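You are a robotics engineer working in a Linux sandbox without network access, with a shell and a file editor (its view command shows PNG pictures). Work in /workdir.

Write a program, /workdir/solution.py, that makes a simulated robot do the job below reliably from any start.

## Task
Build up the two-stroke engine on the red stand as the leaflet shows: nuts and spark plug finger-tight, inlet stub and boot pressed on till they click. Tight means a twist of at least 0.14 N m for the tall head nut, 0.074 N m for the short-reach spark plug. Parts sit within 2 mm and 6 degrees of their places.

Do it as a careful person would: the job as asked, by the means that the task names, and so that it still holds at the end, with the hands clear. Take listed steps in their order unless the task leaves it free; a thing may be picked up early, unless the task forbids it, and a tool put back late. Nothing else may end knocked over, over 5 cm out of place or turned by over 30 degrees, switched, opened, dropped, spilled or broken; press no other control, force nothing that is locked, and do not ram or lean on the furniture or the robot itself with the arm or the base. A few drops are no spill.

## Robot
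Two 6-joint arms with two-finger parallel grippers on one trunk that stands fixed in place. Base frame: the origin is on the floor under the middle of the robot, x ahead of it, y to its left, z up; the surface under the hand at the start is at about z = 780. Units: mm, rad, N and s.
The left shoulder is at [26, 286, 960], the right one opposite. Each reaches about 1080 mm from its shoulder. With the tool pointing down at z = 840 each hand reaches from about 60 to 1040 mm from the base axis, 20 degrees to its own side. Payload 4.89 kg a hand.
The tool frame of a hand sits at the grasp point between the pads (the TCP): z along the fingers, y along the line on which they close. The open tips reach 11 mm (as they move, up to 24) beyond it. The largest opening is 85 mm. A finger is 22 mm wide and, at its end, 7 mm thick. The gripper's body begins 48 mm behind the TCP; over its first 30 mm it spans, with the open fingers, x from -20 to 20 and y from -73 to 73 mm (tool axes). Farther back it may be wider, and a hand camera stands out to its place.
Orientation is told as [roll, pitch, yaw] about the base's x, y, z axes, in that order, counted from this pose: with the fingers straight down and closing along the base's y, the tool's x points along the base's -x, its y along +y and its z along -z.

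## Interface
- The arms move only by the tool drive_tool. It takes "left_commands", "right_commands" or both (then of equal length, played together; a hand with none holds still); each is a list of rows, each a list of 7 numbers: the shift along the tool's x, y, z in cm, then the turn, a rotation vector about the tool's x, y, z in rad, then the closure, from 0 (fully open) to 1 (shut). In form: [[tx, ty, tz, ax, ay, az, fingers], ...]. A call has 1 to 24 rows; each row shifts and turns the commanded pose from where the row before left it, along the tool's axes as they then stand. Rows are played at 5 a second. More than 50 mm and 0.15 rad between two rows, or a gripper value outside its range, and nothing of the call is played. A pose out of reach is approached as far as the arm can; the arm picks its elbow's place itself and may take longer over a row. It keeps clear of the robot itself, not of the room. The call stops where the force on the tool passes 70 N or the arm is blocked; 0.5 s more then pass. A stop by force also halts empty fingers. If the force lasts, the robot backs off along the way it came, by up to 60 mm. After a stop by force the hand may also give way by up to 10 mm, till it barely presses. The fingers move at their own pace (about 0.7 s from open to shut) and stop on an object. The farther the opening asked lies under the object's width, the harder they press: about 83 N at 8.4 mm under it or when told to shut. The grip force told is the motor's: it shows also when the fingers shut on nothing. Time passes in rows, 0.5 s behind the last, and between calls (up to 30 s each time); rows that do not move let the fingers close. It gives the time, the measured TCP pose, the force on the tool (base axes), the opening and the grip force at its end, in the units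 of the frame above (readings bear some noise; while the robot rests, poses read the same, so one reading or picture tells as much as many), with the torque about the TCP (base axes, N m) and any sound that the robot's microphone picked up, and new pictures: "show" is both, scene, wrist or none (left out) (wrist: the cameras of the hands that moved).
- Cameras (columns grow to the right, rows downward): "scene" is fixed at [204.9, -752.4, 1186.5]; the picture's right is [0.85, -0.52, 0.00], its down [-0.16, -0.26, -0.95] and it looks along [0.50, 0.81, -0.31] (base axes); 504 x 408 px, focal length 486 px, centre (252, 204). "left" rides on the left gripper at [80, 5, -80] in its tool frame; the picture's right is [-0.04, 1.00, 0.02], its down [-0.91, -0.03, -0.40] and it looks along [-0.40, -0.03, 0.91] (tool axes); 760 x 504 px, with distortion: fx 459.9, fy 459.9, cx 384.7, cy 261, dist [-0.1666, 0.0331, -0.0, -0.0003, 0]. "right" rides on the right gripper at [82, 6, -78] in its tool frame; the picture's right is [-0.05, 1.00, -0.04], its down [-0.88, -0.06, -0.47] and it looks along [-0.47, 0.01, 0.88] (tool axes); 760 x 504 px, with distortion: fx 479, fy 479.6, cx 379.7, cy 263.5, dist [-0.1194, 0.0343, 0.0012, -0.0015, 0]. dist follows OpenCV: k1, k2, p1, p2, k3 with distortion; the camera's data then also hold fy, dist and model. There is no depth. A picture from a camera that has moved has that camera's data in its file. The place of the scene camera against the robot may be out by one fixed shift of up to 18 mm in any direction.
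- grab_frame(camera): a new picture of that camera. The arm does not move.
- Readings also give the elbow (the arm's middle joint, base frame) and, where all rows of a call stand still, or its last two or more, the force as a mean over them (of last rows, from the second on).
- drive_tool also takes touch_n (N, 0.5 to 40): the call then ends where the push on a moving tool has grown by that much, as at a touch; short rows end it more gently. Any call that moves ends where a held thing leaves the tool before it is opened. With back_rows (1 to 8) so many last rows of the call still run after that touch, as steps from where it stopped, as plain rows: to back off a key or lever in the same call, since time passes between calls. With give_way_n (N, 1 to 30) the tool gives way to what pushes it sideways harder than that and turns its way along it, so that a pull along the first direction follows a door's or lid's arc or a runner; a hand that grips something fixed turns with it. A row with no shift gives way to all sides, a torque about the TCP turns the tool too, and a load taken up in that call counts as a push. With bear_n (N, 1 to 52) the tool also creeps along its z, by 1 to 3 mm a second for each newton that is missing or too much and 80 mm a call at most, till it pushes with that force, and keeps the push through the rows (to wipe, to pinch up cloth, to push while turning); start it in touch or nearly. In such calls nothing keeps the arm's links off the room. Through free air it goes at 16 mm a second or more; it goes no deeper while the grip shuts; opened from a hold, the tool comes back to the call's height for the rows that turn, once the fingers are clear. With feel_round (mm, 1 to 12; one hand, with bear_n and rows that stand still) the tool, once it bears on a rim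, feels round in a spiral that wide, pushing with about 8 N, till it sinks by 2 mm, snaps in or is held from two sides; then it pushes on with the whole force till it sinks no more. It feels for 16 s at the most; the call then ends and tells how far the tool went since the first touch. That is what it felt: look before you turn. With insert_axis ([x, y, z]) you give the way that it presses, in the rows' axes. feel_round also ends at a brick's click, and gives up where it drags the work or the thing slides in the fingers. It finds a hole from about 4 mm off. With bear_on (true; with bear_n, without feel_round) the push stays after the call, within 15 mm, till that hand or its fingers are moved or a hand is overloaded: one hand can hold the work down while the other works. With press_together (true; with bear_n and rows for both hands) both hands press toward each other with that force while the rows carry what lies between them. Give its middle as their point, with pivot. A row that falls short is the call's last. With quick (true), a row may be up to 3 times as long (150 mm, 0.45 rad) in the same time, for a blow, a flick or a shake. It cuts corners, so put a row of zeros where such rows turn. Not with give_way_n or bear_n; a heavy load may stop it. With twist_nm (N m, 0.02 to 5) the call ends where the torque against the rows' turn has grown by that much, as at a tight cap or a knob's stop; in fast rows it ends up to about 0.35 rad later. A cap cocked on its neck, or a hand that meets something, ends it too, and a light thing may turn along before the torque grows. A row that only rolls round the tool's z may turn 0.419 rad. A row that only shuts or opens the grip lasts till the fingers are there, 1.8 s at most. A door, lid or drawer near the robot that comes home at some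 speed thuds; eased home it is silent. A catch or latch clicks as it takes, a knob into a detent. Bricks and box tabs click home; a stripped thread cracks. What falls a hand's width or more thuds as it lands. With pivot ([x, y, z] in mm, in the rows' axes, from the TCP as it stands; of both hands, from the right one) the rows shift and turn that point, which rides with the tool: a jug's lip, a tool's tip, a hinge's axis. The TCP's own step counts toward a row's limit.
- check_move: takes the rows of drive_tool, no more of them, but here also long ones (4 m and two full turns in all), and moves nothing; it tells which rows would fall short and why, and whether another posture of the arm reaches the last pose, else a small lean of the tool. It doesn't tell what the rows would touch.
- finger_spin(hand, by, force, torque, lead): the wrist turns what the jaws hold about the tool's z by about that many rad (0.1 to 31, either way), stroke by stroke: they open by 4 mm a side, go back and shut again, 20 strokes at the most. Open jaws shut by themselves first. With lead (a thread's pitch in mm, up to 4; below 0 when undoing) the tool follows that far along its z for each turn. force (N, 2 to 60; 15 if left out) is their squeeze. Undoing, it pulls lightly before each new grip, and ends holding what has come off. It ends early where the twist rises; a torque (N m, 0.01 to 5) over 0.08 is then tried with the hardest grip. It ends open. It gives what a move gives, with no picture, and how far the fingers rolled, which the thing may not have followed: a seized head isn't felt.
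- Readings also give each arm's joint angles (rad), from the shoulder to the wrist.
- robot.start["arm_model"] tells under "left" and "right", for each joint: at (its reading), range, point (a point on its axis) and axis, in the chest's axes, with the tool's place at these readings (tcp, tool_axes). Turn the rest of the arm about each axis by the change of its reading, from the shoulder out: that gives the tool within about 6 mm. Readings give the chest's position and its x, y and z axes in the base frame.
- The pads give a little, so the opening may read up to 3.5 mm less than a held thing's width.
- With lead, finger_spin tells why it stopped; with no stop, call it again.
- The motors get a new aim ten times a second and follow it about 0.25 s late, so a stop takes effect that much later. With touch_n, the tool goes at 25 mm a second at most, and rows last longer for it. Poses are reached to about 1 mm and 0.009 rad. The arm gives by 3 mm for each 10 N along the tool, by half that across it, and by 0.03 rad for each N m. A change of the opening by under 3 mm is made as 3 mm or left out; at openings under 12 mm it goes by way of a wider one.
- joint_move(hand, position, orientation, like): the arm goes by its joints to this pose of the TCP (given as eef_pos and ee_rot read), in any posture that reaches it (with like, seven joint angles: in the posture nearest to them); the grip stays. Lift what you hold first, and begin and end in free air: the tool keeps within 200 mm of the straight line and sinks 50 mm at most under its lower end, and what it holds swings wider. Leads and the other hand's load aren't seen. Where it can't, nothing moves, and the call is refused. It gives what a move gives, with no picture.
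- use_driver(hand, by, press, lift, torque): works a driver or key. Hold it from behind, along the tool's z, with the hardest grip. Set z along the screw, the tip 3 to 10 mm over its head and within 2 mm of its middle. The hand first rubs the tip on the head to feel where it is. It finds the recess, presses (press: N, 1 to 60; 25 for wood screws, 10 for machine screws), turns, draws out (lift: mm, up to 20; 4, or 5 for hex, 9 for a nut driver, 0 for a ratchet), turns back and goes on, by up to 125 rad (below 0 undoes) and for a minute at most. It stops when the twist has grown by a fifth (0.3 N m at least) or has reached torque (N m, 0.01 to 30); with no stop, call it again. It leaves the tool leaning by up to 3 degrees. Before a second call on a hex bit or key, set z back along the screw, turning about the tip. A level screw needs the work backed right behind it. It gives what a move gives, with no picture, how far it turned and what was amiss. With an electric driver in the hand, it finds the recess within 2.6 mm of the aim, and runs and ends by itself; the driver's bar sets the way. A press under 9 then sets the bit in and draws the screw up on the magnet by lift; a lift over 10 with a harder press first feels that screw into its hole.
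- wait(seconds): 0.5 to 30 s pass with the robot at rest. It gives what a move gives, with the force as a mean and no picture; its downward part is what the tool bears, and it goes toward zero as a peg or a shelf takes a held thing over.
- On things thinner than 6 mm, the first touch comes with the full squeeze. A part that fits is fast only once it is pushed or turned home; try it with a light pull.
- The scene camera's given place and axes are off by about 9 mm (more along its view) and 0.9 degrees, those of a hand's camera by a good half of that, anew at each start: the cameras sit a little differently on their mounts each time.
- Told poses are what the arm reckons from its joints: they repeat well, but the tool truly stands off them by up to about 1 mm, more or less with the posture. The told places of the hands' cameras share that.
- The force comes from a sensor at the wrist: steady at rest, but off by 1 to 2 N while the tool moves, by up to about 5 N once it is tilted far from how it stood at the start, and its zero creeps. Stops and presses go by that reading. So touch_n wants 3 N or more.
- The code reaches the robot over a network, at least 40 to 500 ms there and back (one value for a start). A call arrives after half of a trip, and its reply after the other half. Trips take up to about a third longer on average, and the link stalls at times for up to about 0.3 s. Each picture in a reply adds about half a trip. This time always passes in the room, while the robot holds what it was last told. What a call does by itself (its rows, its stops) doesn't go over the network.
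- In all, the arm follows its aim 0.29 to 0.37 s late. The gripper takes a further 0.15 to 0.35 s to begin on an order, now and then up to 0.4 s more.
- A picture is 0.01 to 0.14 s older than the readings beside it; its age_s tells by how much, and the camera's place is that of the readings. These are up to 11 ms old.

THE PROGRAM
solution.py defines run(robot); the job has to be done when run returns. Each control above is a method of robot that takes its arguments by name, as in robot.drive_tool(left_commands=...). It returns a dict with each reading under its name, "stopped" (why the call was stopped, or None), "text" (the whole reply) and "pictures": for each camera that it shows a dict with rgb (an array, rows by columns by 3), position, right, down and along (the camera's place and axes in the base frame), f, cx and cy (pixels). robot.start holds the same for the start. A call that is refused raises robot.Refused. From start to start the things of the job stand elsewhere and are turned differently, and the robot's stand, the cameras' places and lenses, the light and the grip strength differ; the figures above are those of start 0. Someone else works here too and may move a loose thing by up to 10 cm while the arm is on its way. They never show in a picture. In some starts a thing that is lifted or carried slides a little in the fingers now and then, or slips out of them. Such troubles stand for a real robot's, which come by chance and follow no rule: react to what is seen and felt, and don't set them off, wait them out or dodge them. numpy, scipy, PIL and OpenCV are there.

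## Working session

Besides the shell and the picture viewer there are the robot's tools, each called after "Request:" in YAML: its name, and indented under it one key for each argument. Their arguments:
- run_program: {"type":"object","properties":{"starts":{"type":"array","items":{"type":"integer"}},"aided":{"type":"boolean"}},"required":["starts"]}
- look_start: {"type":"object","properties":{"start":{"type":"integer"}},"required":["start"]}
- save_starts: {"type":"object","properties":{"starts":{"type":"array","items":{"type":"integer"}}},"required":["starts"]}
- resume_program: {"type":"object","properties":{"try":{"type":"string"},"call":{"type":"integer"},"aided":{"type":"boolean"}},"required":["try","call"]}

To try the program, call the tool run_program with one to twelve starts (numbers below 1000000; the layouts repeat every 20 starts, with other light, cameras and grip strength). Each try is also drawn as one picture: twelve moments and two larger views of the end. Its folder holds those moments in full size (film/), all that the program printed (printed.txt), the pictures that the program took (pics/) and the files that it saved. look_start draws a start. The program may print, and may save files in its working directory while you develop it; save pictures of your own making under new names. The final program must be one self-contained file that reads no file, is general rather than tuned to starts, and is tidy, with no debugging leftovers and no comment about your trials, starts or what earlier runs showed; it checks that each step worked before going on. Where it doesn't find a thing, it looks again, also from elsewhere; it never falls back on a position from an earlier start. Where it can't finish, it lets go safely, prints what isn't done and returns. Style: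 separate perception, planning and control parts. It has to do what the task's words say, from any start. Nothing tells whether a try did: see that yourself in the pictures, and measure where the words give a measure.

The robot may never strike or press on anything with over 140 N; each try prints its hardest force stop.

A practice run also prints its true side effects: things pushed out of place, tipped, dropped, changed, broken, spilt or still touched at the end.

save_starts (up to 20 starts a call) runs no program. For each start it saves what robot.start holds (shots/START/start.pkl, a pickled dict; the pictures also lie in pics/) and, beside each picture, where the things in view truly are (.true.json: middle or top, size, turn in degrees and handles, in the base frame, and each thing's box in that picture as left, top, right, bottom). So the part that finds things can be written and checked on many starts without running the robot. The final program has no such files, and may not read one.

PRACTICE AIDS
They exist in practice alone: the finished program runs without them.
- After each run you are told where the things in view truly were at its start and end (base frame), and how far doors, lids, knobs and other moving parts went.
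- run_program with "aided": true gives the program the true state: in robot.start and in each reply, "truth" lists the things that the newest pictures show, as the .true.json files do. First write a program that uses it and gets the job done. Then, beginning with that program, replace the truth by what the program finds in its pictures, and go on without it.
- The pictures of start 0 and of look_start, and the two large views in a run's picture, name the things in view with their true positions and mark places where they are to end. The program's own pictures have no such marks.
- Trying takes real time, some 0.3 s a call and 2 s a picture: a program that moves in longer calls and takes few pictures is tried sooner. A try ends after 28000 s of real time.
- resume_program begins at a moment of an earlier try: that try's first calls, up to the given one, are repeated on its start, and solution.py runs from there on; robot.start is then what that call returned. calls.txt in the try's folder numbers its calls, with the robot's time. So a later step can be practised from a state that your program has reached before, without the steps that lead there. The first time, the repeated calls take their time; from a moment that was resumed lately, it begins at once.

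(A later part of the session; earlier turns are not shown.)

```bash
cd /workdir && ls && wc -l src/*.py dev/*.py && cat mk.sh dev/x2.py
```

```text
__pycache__
dev
mk.sh
mont.py
pics
runs
shots
solution.py
src
start0
tab.py
tab2.py
v
   111 src/a_geometry.py
   154 src/b_camera.py
   285 src/c_shapes.py
    95 src/d_fit.py
   152 src/e_search.py
   119 src/e_world.py
    56 src/f_plan.py
    82 src/f_room.py
   236 src/f_steps.py
   122 src/g_arm.py
   127 src/h_looks.py
   183 src/i_hands.py
    62 src/j_job.py
    44 dev/base.py
    13 dev/cam.py
    61 dev/data.py
    81 dev/dbg.py
    20 dev/e1.py
    31 dev/e2.py
    36 dev/e3.py
    13 dev/t1.py
    32 dev/t2.py
     9 dev/t3.py
    13 dev/t4.py
    32 dev/t5.py
    15 dev/t6.py
    33 dev/t7.py
    15 dev/t8.py
    13 dev/t_cal.py
    19 dev/t_fing.py
    77 dev/x0.py
    27 dev/x1.py
     1 dev/x2.py
  2369 total
#!/bin/bash
# mk.sh            -> the final program;  mk.sh dev/x.py ... -> library + helpers + experiment
cd /workdir
if [ $# = 0 ]; then cat src/*.py > solution.py; else cat src/*.py dev/dbg.py "$@" > solution.py; fi
python3 -m py_compile solution.py
STOP_AT=99
```

```bash
cd /workdir && cat src/g_arm.py src/h_looks.py
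```

```text
# =====================================================================================
# Control: one arm
# =====================================================================================

class Setback(Exception):
    """Something did not go as planned; it may be tried again."""


class Arm:
    def __init__(self, robot, side):
        self.robot, self.side = robot, side
        self.mount = Mount()
        self.linkage = Linkage(robot.start["arm_model"][side], robot.start["chest position"])
        self.reply = robot.start
        self.asked_width = min(self.width, OPEN)
        self.clicked = False
        view = View(robot.start["pictures"][side], self.mount)
        self.camera, self.focal = self.pose.inverse() @ view.pose, view.focal[0]

    def reading(self, name):
        return np.array(self.reply[f"{self.side}_{name}"], float)

    @property
    def pose(self):
        R = Rotation.from_euler("xyz", self.reading("ee_rot")).as_matrix() @ FINGERS_DOWN
        return Pose(self.reading("eef_pos"), R)

    @property
    def width(self):
        return float(self.reading("width"))

    @property
    def squeeze(self):
        return float(self.reading("finger_force"))

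    @property
    def closure(self):
        return 1 - self.asked_width / OPEN

    def rows(self, start, goal, step=45.0, angle=0.14):
        """Rows that carry the tool along a straight line."""
        spin, shift = turn_vector(start.R.T @ goal.R), goal.p - start.p
        count = int(np.ceil(max(norm(shift) / step, norm(spin) / angle, 1)))
        return [[*((start.R @ turn(spin * k / count)).T @ shift / count / 10), *(spin / count), self.closure]
                for k in range(count)]

    def still(self, count):
        return [[0.0] * 6 + [self.closure]] * count

    def drive(self, rows, **options):
        """Plays the rows. Returns why they were stopped, or None."""
        for first in range(0, len(rows), 24):
            commands = np.array(rows[first:first + 24], float).tolist()
            self.reply = self.robot.drive_tool(**{f"{self.side}_commands": commands}, **options)
            self.clicked |= bool(re.search(r"heard:.*(snap|click)", self.reply["text"]))
            if self.reply["stopped"]:
                break
        return self.reply["stopped"]

    def move(self, goal, step=45.0, **options):
        return self.drive(self.rows(self.pose, goal, step), **options)

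    def rise(self, by, step=25.0, **options):
        return self.move(self.pose.shifted(UP * by), step, **options)

    def settle(self, goal):
        """Goes to a pose close by, as exactly as the arm can."""
        for _ in range(4):
            self.move(goal, 15.0)
            miss = goal.p - self.pose.p
            if norm(miss[:2]) < 0.35 and abs(miss[2]) < 1:
                return
        if norm(miss) > 2.5:
            raise Setback("the hand does not get to its place")

    def swing(self, goals, step=45.0):
        """Moves through free air, turning the hand the way that its last joint allows."""
        rows, at = [], self.pose
        for goal in goals:
            if norm(goal.p - at.p) + 100 * norm(turn_vector(goal.R.T @ at.R)) > 1 or goal is goals[-1]:
                for pose in self.linkage.between(at, goal, step):
                    rows += self.rows(at, pose, 49.0, 0.148)
                    at = pose
                rows += self.still(1)
        if self.drive(rows):
            raise Setback(self.reply["stopped"])

    def roll(self, angle, lead=0.0, step=0.41, **options):
        """Turns about the tool's own axis, advancing by `lead` for each turn."""
        count = int(np.ceil(abs(angle) / step + 1e-6))
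        row = [0, 0, lead * angle / (2 * np.pi) / count / 10, 0, 0, angle / count, self.closure]
        return self.drive([row] * count, **options)

    def grip(self, width):
        self.asked_width = float(np.clip(width, 0, OPEN))
        self.drive(self.still(1))

    def grip_lightly(self, width):
        """Closes on a thing that buckles, a little further each time, till the pads just bear on it."""
        asked = width + 0.6
        for _ in range(30):
            self.grip(asked)
            if 1.2 < self.squeeze < 3.6:
                return
            asked += 0.25 if self.squeeze >= 3.6 else -0.2
            if asked < width - 3:
                break
            self.grip(asked + 5)
        raise Setback("the fingers get no light hold")

    def tighten(self, pitch, torque):
        """Turns what is between the fingers till it resists with this torque. Returns whether it did."""
        self.reply = self.robot.finger_spin(hand=self.side, by=4.0, force=25, torque=torque, lead=pitch)
        self.asked_width = min(self.width, OPEN)
        return "torque asked" in (self.reply["stopped"] or "")

    def picture(self):
        view = View(self.robot.grab_frame(camera=self.side)["pictures"][self.side], self.mount)
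        mask_hand(view, self.pose, self.width)
        return view


# =====================================================================================
# Control: getting about and looking
# =====================================================================================

ROUND_ENGINE = [(-1.3, 0.2), (0, 0.65), (0, -0.4), (1.3, 0.2), (0.6, 0.5), (0, 0.15), (-0.6, 0.5), (-0.9, 0.8), (0.9, 0.8)]
FROM_ABOVE = [(1.4, -0.1), (0, 0.2), (0, -0.9), (-1.4, -0.1), (-0.7, 0.1), (0.7, 0.1), (0, -0.3), (0, 0.5)]
CLOSE_PAIR = [(-0.7, 0.15), (0.7, 0.15), (0.6, 0.5), (-0.6, 0.5), (0, 0.6)]
SMALL_PARTS = {REED: 1, STUB: 1, DOWEL: 2, WASHER: 4, NUT: 4, PLUG: 1, BOOT: 1}
LARGE_PARTS = {BASE_GASKET: 1, BARREL: 1, HEAD_GASKET: 1, HEAD: 1}
TABLE_Z = 780.0                 # roughly; only for aiming the first pictures
SURE = 0.36                     # score from which a thing counts as seen


class Unfinished(Exception):
    """The job cannot go on."""


class Scout:
    """Moves one hand at a time over the bench, and keeps what is known of the bench up to date."""

    def __init__(self, robot):
        self.arms = {side: Arm(robot, side) for side in ("left", "right")}
        self.arm, self.bench = self.arms["left"], None

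    def use(self, side):
        """Goes on with this hand, with the other one out of its way."""
        if self.arm.side != side:
            self.park()
            self.arm = self.arms[side]

    def park(self):
        self.go(Pose(self.arm.linkage.base * [1, 1.15, 1] + [270, 0, 290], tool_axes(0)))

    def go(self, goal, carried=np.zeros((0, 3))):
        arm = self.arm
        if self.bench is None:
            top = max(arm.pose.p[2], goal.p[2], TABLE_Z + 300)
            arm.swing([Pose(at_height(pose.p, top), pose.R) for pose in (arm.pose, goal)] + [goal])
        else:
            relief = self.bench.relief(self.bench.engine.p, 2.0)
            arm.swing(route(arm.linkage, relief, arm.pose, goal, arm.asked_width, carried), 32 if len(carried) else 45)

    def look(self, target, distance, angles, count):
        """Pictures of the target from the first so many of these angles that the hand can get to."""
        arm, views = self.arm, []
        arm.asked_width = OPEN
        relief = self.bench and self.bench.relief(self.bench.engine.p, 2.0)
        for pose in viewpoints(arm.linkage, arm.camera, target, distance, angles):
            if len(views) < count and not (relief and relief.rise(arm_points(arm.linkage, pose, OPEN), 16) > -10):
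                self.go(pose)
                views.append(arm.picture())
        return views

    def look_over(self, centre, count=4):
        return self.look(at_height(centre, self.bench.engine.p[2]), 0.72 * self.arm.focal, FROM_ABOVE, count)

    def survey(self):
        """Calibrates both hands' cameras and finds the engine, the boards and the parts."""
        self.use("right")
        rough = self.seek_engine()
        engine_views = self.look(rough(UP * 90), 310, ROUND_ENGINE, 5)
        calibrate(engine_views)
        self.bench = bench = Bench(find_engine(rough, engine_views).pose)
        tray, tray_views = self.seek_tray()
        tray_views += self.look_over(tray.pose.p)
        calibrate(engine_views + tray_views)
        engine = measure_engine([bench.engine], engine_views, 9)
        if engine.score < 0.45:
            raise Unfinished("the engine is not seen clearly")
        bench.engine = engine.pose
        guess = Pose(at_height(tray.pose.p, bench.engine.p[2]), tray.pose.R, bench.engine.scale)
        bench.boards[TRAY] = refine(TRAY, guess, tray_views, rise=0.0, tilt=0.0)
        self.note(bench.search(SMALL_PARTS, guess.p, 210, tray_views))

    def survey_left(self):
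        self.use("left")
        bench = self.bench
        centre = bench.engine.p + [-30, 260, 0]
        views = self.look(centre, 0.95 * self.arm.focal, [(0, -0.3), (0, 0), (0, 0.3)], 1) + self.look_over(centre)
        calibrate(views + self.look(bench.engine(UP * 90), 310, ROUND_ENGINE, 4))
        self.note(bench.search(LARGE_PARTS, centre, (260, 190), views))

    def note(self, things):
        self.bench.loose += [thing for thing in things if thing.score > SURE]
        if RACK not in self.bench.boards and {BASE_GASKET, HEAD_GASKET} <= {thing.kind for thing in self.bench.loose}:
            self.bench.place_rack()

    def seek_engine(self):
        for x, y in ((600, 0), (450, 0), (750, 0), (600, -200), (600, 200)):
            for view in self.look(np.array([x, y, TABLE_Z]), 540, [(-0.5, 0.1), (0, 0.35)], 1):
                engine = spot_engine(view, TABLE_Z)
                if engine.score > 0.42:
                    return engine.pose
        raise Unfinished("the engine is not found")

    def seek_tray(self):
        for shift in ((-40, -260, 0), (-160, -260, 0), (80, -260, 0), (-40, -420, 0)):
            centre = self.bench.engine.p + shift
            views = self.look(centre, 0.95 * self.arm.focal, [(0, -0.3), (0, 0), (0, 0.3)], 1)
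            tray = views and self.bench.find_tray(centre, views)
            if tray and tray.score > 0.45:
                return tray, views
        raise Unfinished("the tray is not found")

    def seek(self, kind, last_seen=None):
        """Looks for one more thing of a kind: where it was last seen, then over the boards and round the engine."""
        bench = self.bench
        tray, engine = bench.boards[TRAY].pose.p, bench.engine.p
        home = tray if kind in SMALL_PARTS else engine + [-30, 260, 0]
        centres = [home, engine] + [home + [x, y, 0] for x in (-110, 110) for y in (-110, 110)]
        for centre in centres if last_seen is None else [last_seen] + centres:
            views = self.look_over(centre)
            found = [thing for thing in bench.search({kind: 1}, centre, 220, views) if thing.score > SURE]
            if found:
                return self.note(found)
        raise Unfinished(f"the {kind.name} is not found")

    def inspect(self, step):
        """Looks at the step's seat. Returns the part's pose relative to the seat, or None if it isn't there."""
        bench = self.bench
        target = bench.seat(step)(UP * step.kind.height)
        views = self.look(target, 200, CLOSE_PAIR, 2)
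        bench.follow_engine(views, target, [(step.kind.shape, bench.seat(step))])
        seen = bench.on_seat(step, views)
        return bench.seat(step).inverse() @ seen.pose if seen.score > 0.25 else None
```

```bash
cd /workdir && cat src/i_hands.py src/j_job.py dev/dbg.py
```

```text
# =====================================================================================
# Control: handling the parts
# =====================================================================================

STROKE = 5.2                    # turn of the wrist in one stroke
SPIN_GRIPS = {NUT: (14.0, 10.0), PLUG: (12.4, 41.0)}   # width, and height of the fingertips over the part's foot
PRESS_OPENINGS = {STUB: 20.0, BOOT: 0.0}


class Moved(Setback):
    """The thing no longer lies as it did."""


@dataclass
class Load:
    """A thing in the fingers."""
    thing: Thing                # as it lay before
    grasp: Grasp
    upright: np.ndarray         # the room's axes in the tool's frame, as it was gripped

    @property
    def points(self):
        return self.grasp.held(self.thing.kind.shape.skin)


class Fitter(Scout):
    def __init__(self, robot):
        super().__init__(robot)
        self.load = None

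    def take(self, thing, grasp):
        """Picks the thing up, after a last look from just above it."""
        arm, bench, kind = self.arm, self.bench, thing.kind
        tool = grasp.tool_at(thing.pose)
        clear = bench.relief(thing.middle, 1.0).rise(arm_points(arm.linkage, tool, grasp.width), 6)
        arm.asked_width = grasp.opening
        self.go(tool.shifted(UP * (clear + 14)))
        seen = look_again(thing, arm.picture(), bench.bodies([]))
        if seen.score < 0.3:
            bench.loose.remove(thing)
            raise Moved(f"the {kind.name} is gone from its place")
        thing.pose = seen.pose
        if norm(grasp.tool_at(thing.pose).p - tool.p) > 4:
            raise Moved(f"the {kind.name} has moved")
        tool = grasp.tool_at(thing.pose)
        arm.settle(tool.shifted(UP * (clear + 3)))
        for _ in range(2):
            if arm.pose.p[2] > tool.p[2] + 0.5:
                arm.move(tool, 4.0, touch_n=4)
        if arm.pose.p[2] > tool.p[2] + 2:
            raise Setback(f"the fingers don't get down to the {kind.name}")
        gripped = arm.pose
        if kind in SQUEEZE:
            arm.grip(grasp.width - SQUEEZE[kind])
        else:
            arm.grip_lightly(grasp.width)
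        bench.loose.remove(thing)
        if arm.squeeze < 1:
            raise Setback(f"the fingers missed the {kind.name}")
        held = gripped.inverse() @ thing.pose
        held.p[1] = grasp.held.p[1]
        self.load = Load(thing, replace(grasp, held=held), gripped.R.T)
        arm.rise(40, 8.0)
        self.look_in_hand()

    def look_in_hand(self):
        """Sees how the load sits in the fingers now. Returns the picture."""
        arm, load = self.arm, self.load
        if arm.squeeze < 0.7:
            raise Setback(f"the {load.thing.kind.name} slipped out")
        view = arm.picture()
        seen = in_fingers(load.thing.kind, load.grasp.held, arm.pose, load.upright, view)
        if seen.score > 0.3 and load.thing.kind is not BOOT:
            load.grasp.held = seen.pose
        return view

    def let_go(self, rise):
        self.arm.grip(self.load.grasp.width + 7)
        self.load = None
        self.arm.rise(rise)

    def put_down(self, pose):
        """Sets the load down gently, so that it comes to rest in this pose."""
        arm, load = self.arm, self.load
        tool = load.grasp.tool_at(pose)
        self.go(tool.shifted(UP * 20), load.points)
        arm.move(tool.shifted(-UP * 0.5), 3.0, touch_n=4)
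        self.bench.loose.append(Thing(load.thing.kind, pose))
        self.let_go(30)

    def put_on(self, step, placing):
        """Carries the load over its seat, lines it up by sight, lowers it and lets go."""
        arm, bench, load = self.arm, self.bench, self.load
        scale = bench.engine.scale
        turned = Pose(UP * step.rests, bench.engine.R.T @ placing.part.R)
        meets = (step.meets - step.rests) * scale
        self.go(load.grasp.tool_at(placing.part).shifted(UP * (meets + 14)), load.points)
        view = self.look_in_hand()
        covers = [(step.kind.shape, arm.pose @ load.grasp.held)]
        bench.follow_engine([view], bench.seat(step)(UP * step.meets), covers, 0.3)
        home = load.grasp.tool_at(bench.seat(step) @ turned)
        arm.settle(home.shifted(UP * (meets + 2.5)))
        height = self.lower(home, meets, placing.fall)
        if height > max(placing.fall + 2, meets - 6, 1.3):
            raise Setback(f"the {step.kind.name} does not go on")
        self.let_go(meets - height + 25)

    def lower(self, home, meets, fall):
        """Lowers the load toward the tool's home pose, feeling past what is in the way. Returns the height left."""
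        arm = self.arm
        end = fall + 0.5 if fall > 0.6 else -1.5

        def height():
            return arm.pose.p[2] - home.p[2]

        for _ in range(6):
            entering = height() > meets - 4
            stopped = arm.rise((max(end, meets - 6) if entering else end) - height(), 2.0 if entering else 5.0, touch_n=4.5)
            if stopped and height() > fall + 1.3:
                before = height()
                arm.drive(arm.still(4), bear_n=8)
                if height() > max(before - 1.5, fall + 1.3):
                    arm.drive(arm.still(3), bear_n=8, feel_round=3)
                    if height() > before - 1.5:
                        break
            if height() < fall + 1.3:
                break
        return height()

    def press_home(self, step):
        """Presses on the part's top with the fingertips till it clicks."""
        arm, seat = self.arm, self.bench.seat(step)
        arm.asked_width = PRESS_OPENINGS[step.kind] * seat.scale
        top = seat(UP * step.kind.height) + UP * tip_reach(arm.asked_width)
        tool = upright_over(top, arm.asked_width, arm.linkage, self.bench.relief(top, 1.0))
        self.go(tool.shifted(UP * (step.meets + 8)))
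        arm.settle(tool.shifted(UP * (step.meets + 4)))
        arm.move(tool.shifted(-UP * 3), 4.0, touch_n=5)
        for force in (18, 36, 52, 52):
            if not arm.clicked and arm.pose.p[2] > tool.p[2] - 2.5:
                arm.drive(arm.still(6), bear_n=force)
        arm.rise(30)
        if not arm.clicked:
            raise Setback(f"the {step.kind.name} did not click")

    def screw_home(self, step, height):
        """Runs the part down its thread from this height over its seat, and tightens it."""
        arm, seat = self.arm, self.bench.seat(step)
        width, tips = np.multiply(SPIN_GRIPS[step.kind], seat.scale)
        place = seat.p + UP * (tips + tip_reach(width))
        wound_back = Pose(place, arm.linkage.neutral(place, -UP)[0] @ turn_z(-STROKE / 2))
        arm.asked_width = width + 7
        self.go(wound_back.shifted(UP * (height + step.kind.height - tips + 12)))
        arm.settle(wound_back.shifted(UP * (height + step.kind.height - tips + 5)))
        if arm.move(wound_back.shifted(UP * height), 4.0, touch_n=6):
            raise Setback(f"the fingers don't get round the {step.kind.name}")
        for _ in range(14):
            arm.settle(wound_back.shifted(UP * height))
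            arm.grip(width - 3.5)
            if arm.squeeze < 3:
                raise Setback(f"the {step.kind.name} is not on its thread")
            snug = arm.roll(STROKE, step.pitch, twist_nm=0.12)
            arm.grip(width + 6)
            turned = arm.linkage.roll(arm.pose) + STROKE / 2
            height = max(0.0, height - step.pitch * turned / (2 * np.pi))
            arm.roll(STROKE / 2 - turned if snug else -turned)
            if snug and arm.tighten(step.pitch, step.torque):
                return arm.rise(step.kind.height - tips + 15)
            if snug:
                arm.roll(-STROKE / 2 - arm.linkage.roll(arm.pose))
        raise Setback(f"the {step.kind.name} does not get tight")

    def free_hand(self):
        """After a setback: lifts the hand clear, and puts back what it still holds."""
        arm = self.arm
        if not self.load or arm.squeeze < 0.7:
            self.load = None
            arm.grip(arm.width + 7)
        arm.rise(30, 10.0)
        if self.load:
            self.put_down(self.load.thing.pose)


# =====================================================================================
# The job
# =====================================================================================

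def bring_part(fitter, step):
    """Takes one part of the step's kind to its seat, if need be by way of a free spot."""
    bench, last_seen = fitter.bench, None
    for _ in range(8):
        if not any(thing.kind is step.kind for thing in bench.loose):
            fitter.seek(step.kind, last_seen)
        transfer = Planner(bench, step, fitter.arm.linkage).choose()
        if not transfer.thing:
            raise Unfinished(f"the fingers cannot get at the {step.kind.name}")
        last_seen = transfer.thing.middle
        try:
            fitter.take(transfer.thing, transfer.grasp)
        except Moved as news:
            print(f"  {news}")
            continue
        if transfer.to_seat:
            return fitter.put_on(step, transfer.placing)
        fitter.put_down(transfer.placing.part)
    raise Setback(f"the {step.kind.name} could not be taken")


def carry_out(fitter, step):
    """Does one step of the leaflet, and sees that the part sits as it should."""
    fitter.use("right" if step.kind in SMALL_PARTS else "left")
    fitter.arm.clicked = False
    offset = None
    for _ in range(4):
        fastened = False
        try:
            if offset is None:
                bring_part(fitter, step)
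            if step.clicks:
                fitter.press_home(step)
            if step.pitch:
                fitter.screw_home(step, (offset.p[2] if offset else step.rests) * fitter.bench.engine.scale)
            fastened = True
        except Setback as setback:
            print(f"  {setback}")
            fitter.free_hand()
        offset = fitter.inspect(step)
        if offset and (fastened or not (step.clicks or step.pitch)):
            fitter.bench.fitted[step] = fitter.bench.engine.inverse() @ fitter.bench.seat(step) @ offset
            return
    raise Unfinished(f"the {step.kind.name} does not get onto its seat")


def run(robot):
    fitter = Fitter(robot)
    try:
        fitter.survey()
        fitter.survey_left()
        for step in STEPS:
            carry_out(fitter, step)
            print(f"{step.kind.name}: on")
    except (Unfinished, Setback, robot.Refused) as reason:
        left = [step.kind.name for step in STEPS if not fitter.bench or step not in fitter.bench.fitted]
        print(f"Stopped: {reason}. Not done: {', '.join(left)}.")
    fitter.park()


# ---- development helpers
import pickle, time
np.set_printoptions(precision=2,suppress=True,linewidth=200)
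LOG=[]; STATE={}
def T3(p): return (p.p,p.R,p.scale)
def ps(p): return '%s y%.1f t%.1f'%(p.p,np.degrees(p.yaw),np.degrees(p.tilt))
def wrapf(owner,name,after,before=None):
    g=globals(); f=g[name] if owner is None else getattr(owner,name)
    def w(*a,**k):
        b=before(*a,**k) if before else None
        r=f(*a,**k); after(r,b,*a,**k); return r
    if owner is None: g[name]=w
    else: setattr(owner,name,w)
def mark(views,tag,kind,pose,score=0):
    for v in views: v.log['fits'].append((tag,kind,T3(pose),score))
def _pic(v,b,a):
    v.log=dict(side=a.side,tool=(a.pose.p,a.pose.R),width=a.width,fits=[],tag='',t=a.reply['time_s'],step=STATE.get('step',-1),truth=STATE.get('truth')); LOG.append(v.log)
wrapf(Arm,'picture',_pic)
def _drive(r,b,a,rows,**k):
    if k or r:
        h=re.search(r'heard:.*',a.reply['text'])
        print('      %.0f %s d%s F%s Tz%.2f w%.1f/%.0f %s %s'%(a.reply['time_s'],','.join('%s%g'%(n[:2],x) for n,x in k.items()),(a.pose.p-b).round(1),a.reading('force'),a.reading('wrist_torque')[2],a.width,a.squeeze,'STOP' if r and ('changed by' in r or 'grew by' in r) else (r or '')[:110],h.group(0) if h else ''))
    elif 'heard:' in a.reply['text']: print('      %.0f'%a.reply['time_s'],re.search(r'heard:.*',a.reply['text']).group(0))
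wrapf(Arm,'drive',_drive,lambda a,*x,**k:a.pose.p)
wrapf(Arm,'tighten',lambda r,b,a,*x:print('    tighten',r,a.reply.get('fingers rolled'),a.reply['stopped'] if not r else ''))
wrapf(Arm,'grip_lightly',lambda r,b,a,w:print('    light w %.1f asked %.1f reads %.1f f %.1f'%(w,a.asked_width,a.width,a.squeeze)))
wrapf(None,'calibrate',lambda r,b,V:print('  cal',len(V),len(r[0]),'%.2f'%r[1],V[0].mount.error.p,turn_vector(V[0].mount.error.R)*1000))
wrapf(None,'measure_engine',lambda r,b,g,V,x:print('  engine %.2f'%r.score,ps(r.pose),'s %.4f'%r.pose.scale))
def _search(r,b,s,w,c,re_,V,*x):
    print('  search',' '.join('%s%.0f'%(t.kind.name[:2],t.score*100) for t in r))
    for t in r: mark(V,'search',t.kind.name,t.pose,t.score)
wrapf(Bench,'search',_search)
def _again(r,b,t,v,c): print('    again #%d %.2f'%(len(LOG)-1,r.score),r.middle-t.middle,'%.0f deg'%np.degrees(norm(turn_vector(r.pose.R@t.pose.R.T)))); mark([v],'again',t.kind.name,r.pose,r.score)
wrapf(None,'look_again',_again)
def _fing(r,b,k,h,tool,u,v,*x):
    a=STATE['f'].arm; print('    hand #%d %.2f'%(len(LOG)-1,r.score),r.middle-h(k.middle),np.degrees(turn_vector(r.pose.R@h.R.T)).round(1),'w%.1f/%.0f'%(a.width,a.squeeze)); mark([v],'hand',k.name,tool@r.pose,r.score)
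wrapf(None,'in_fingers',_fing)
def _foll(r,b,s,V,about,*x,**k): print('    follow',s.engine(b.inverse()(about))-about,'%.2f'%np.degrees(s.engine.yaw-b.yaw)); mark(V,'follow','engine',s.engine)
wrapf(Bench,'follow_engine',_foll,lambda s,*a,**k:s.engine)
def _seat(r,b,s,st,V): print('    seat #%d %.2f'%(len(LOG)-1,r.score),ps(s.seat(st).inverse()@r.pose)); mark(V,'seat',st.kind.name,r.pose,r.score)
wrapf(Bench,'on_seat',_seat)
def _choose(t,b,p):
    if t.thing: g=t.grasp.grip; print('    plan %s %s %.1f/%.1f a%.2f h%g p%g s%g%s open %.1f fall %.1f'%('seat' if t.to_seat else 'DETOUR '+t.thing.kind.name,t.thing.middle.round(),t.cost,t.grasp.cost,g.angle,g.height,g.past,g.aside,' E'*g.endwise,t.grasp.opening-t.grasp.width,t.placing.fall))
wrapf(Planner,'choose',_choose)
wrapf(Fitter,'lower',lambda r,b,f,home,m,fall,*x:print('    lower aim',b,'left %.1f meets %.1f fall %.1f'%(r,m,fall)),lambda f,home,*x:(f.arm.pose.p-home.p)[:2])
def dump(f):
    b=f.bench
    return dict(engine=T3(b.engine),fitted=[(STEPS.index(s),T3(p)) for s,p in b.fitted.items()],boards=[(t.kind.name,T3(t.pose)) for t in b.boards.values()],loose=[(t.kind.name,T3(t.pose)) for t in b.loose],side=f.arm.side,mounts={k:T3(a.mount.error) for k,a in f.arms.items()},call=STATE['calls'],model=STATE['model'])
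def save():
    f=STATE['f']; pickle.dump(dict(log=LOG,states=STATE['states'],mounts={k:T3(a.mount.error) for k,a in f.arms.items()}),open('log.pkl','wb'))
def _carry(f,st):
    STATE['step']=k=STEPS.index(st); STATE['states'][k]=dump(f); save()
    print('STEP',k,st.kind.name,'t %.0f call %d real %.0f'%(f.arm.reply['time_s'],STATE['calls'],time.time()-STATE['t0']))
    if k>=globals().get('STOP_AT',99): raise Unfinished('dev stop')
wrapf(None,'carry_out',lambda *a:0,_carry)
wrapf(Fitter,'__init__',lambda r,b,f,robot:STATE.update(f=f))
class Spy:
    def __init__(s,r): s._r=r; s.start=r.start; s.Refused=r.Refused
    def __getattr__(s,n):
        def f(**k):
            STATE['calls']+=1; r=getattr(s._r,n)(**k)
            if n=='grab_frame': STATE['truth']=r.get('truth')
            return r
        return f
_run=run
def run(robot):
    STATE.update(calls=0,states={},t0=time.time())
    R=globals().get('RESUME')
    if R:
        K={k.name:k for k in list(globals().values()) if isinstance(k,Kind)}; P=lambda t:Pose(np.array(t[0]),np.array(t[1]),t[2])
        robot.start['arm_model']=R['model']; robot.start['pictures']={s:robot.grab_frame(camera=s)['pictures'][s] for s in ('left','right')}; STATE['calls']=R['call']+2
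        def survey(f):
            f.bench=b=Bench(P(R['engine'])); b.fitted={STEPS[i]:P(p) for i,p in R['fitted']}; b.boards={K[n]:Thing(K[n],P(p)) for n,p in R['boards']}; b.loose=[Thing(K[n],P(p),.6) for n,p in R['loose']]; f.arm=f.arms[R['side']]
            for k,a in f.arms.items(): a.mount.error=P(R['mounts'][k])
        Scout.survey=survey; Scout.survey_left=lambda f:0
        co=carry_out; globals()['carry_out']=lambda f,st:st in f.bench.fitted or co(f,st)
    STATE['model']=robot.start['arm_model']
    try: _run(Spy(robot))
    finally: save(); print('END real %.0f'%(time.time()-STATE['t0']))
```

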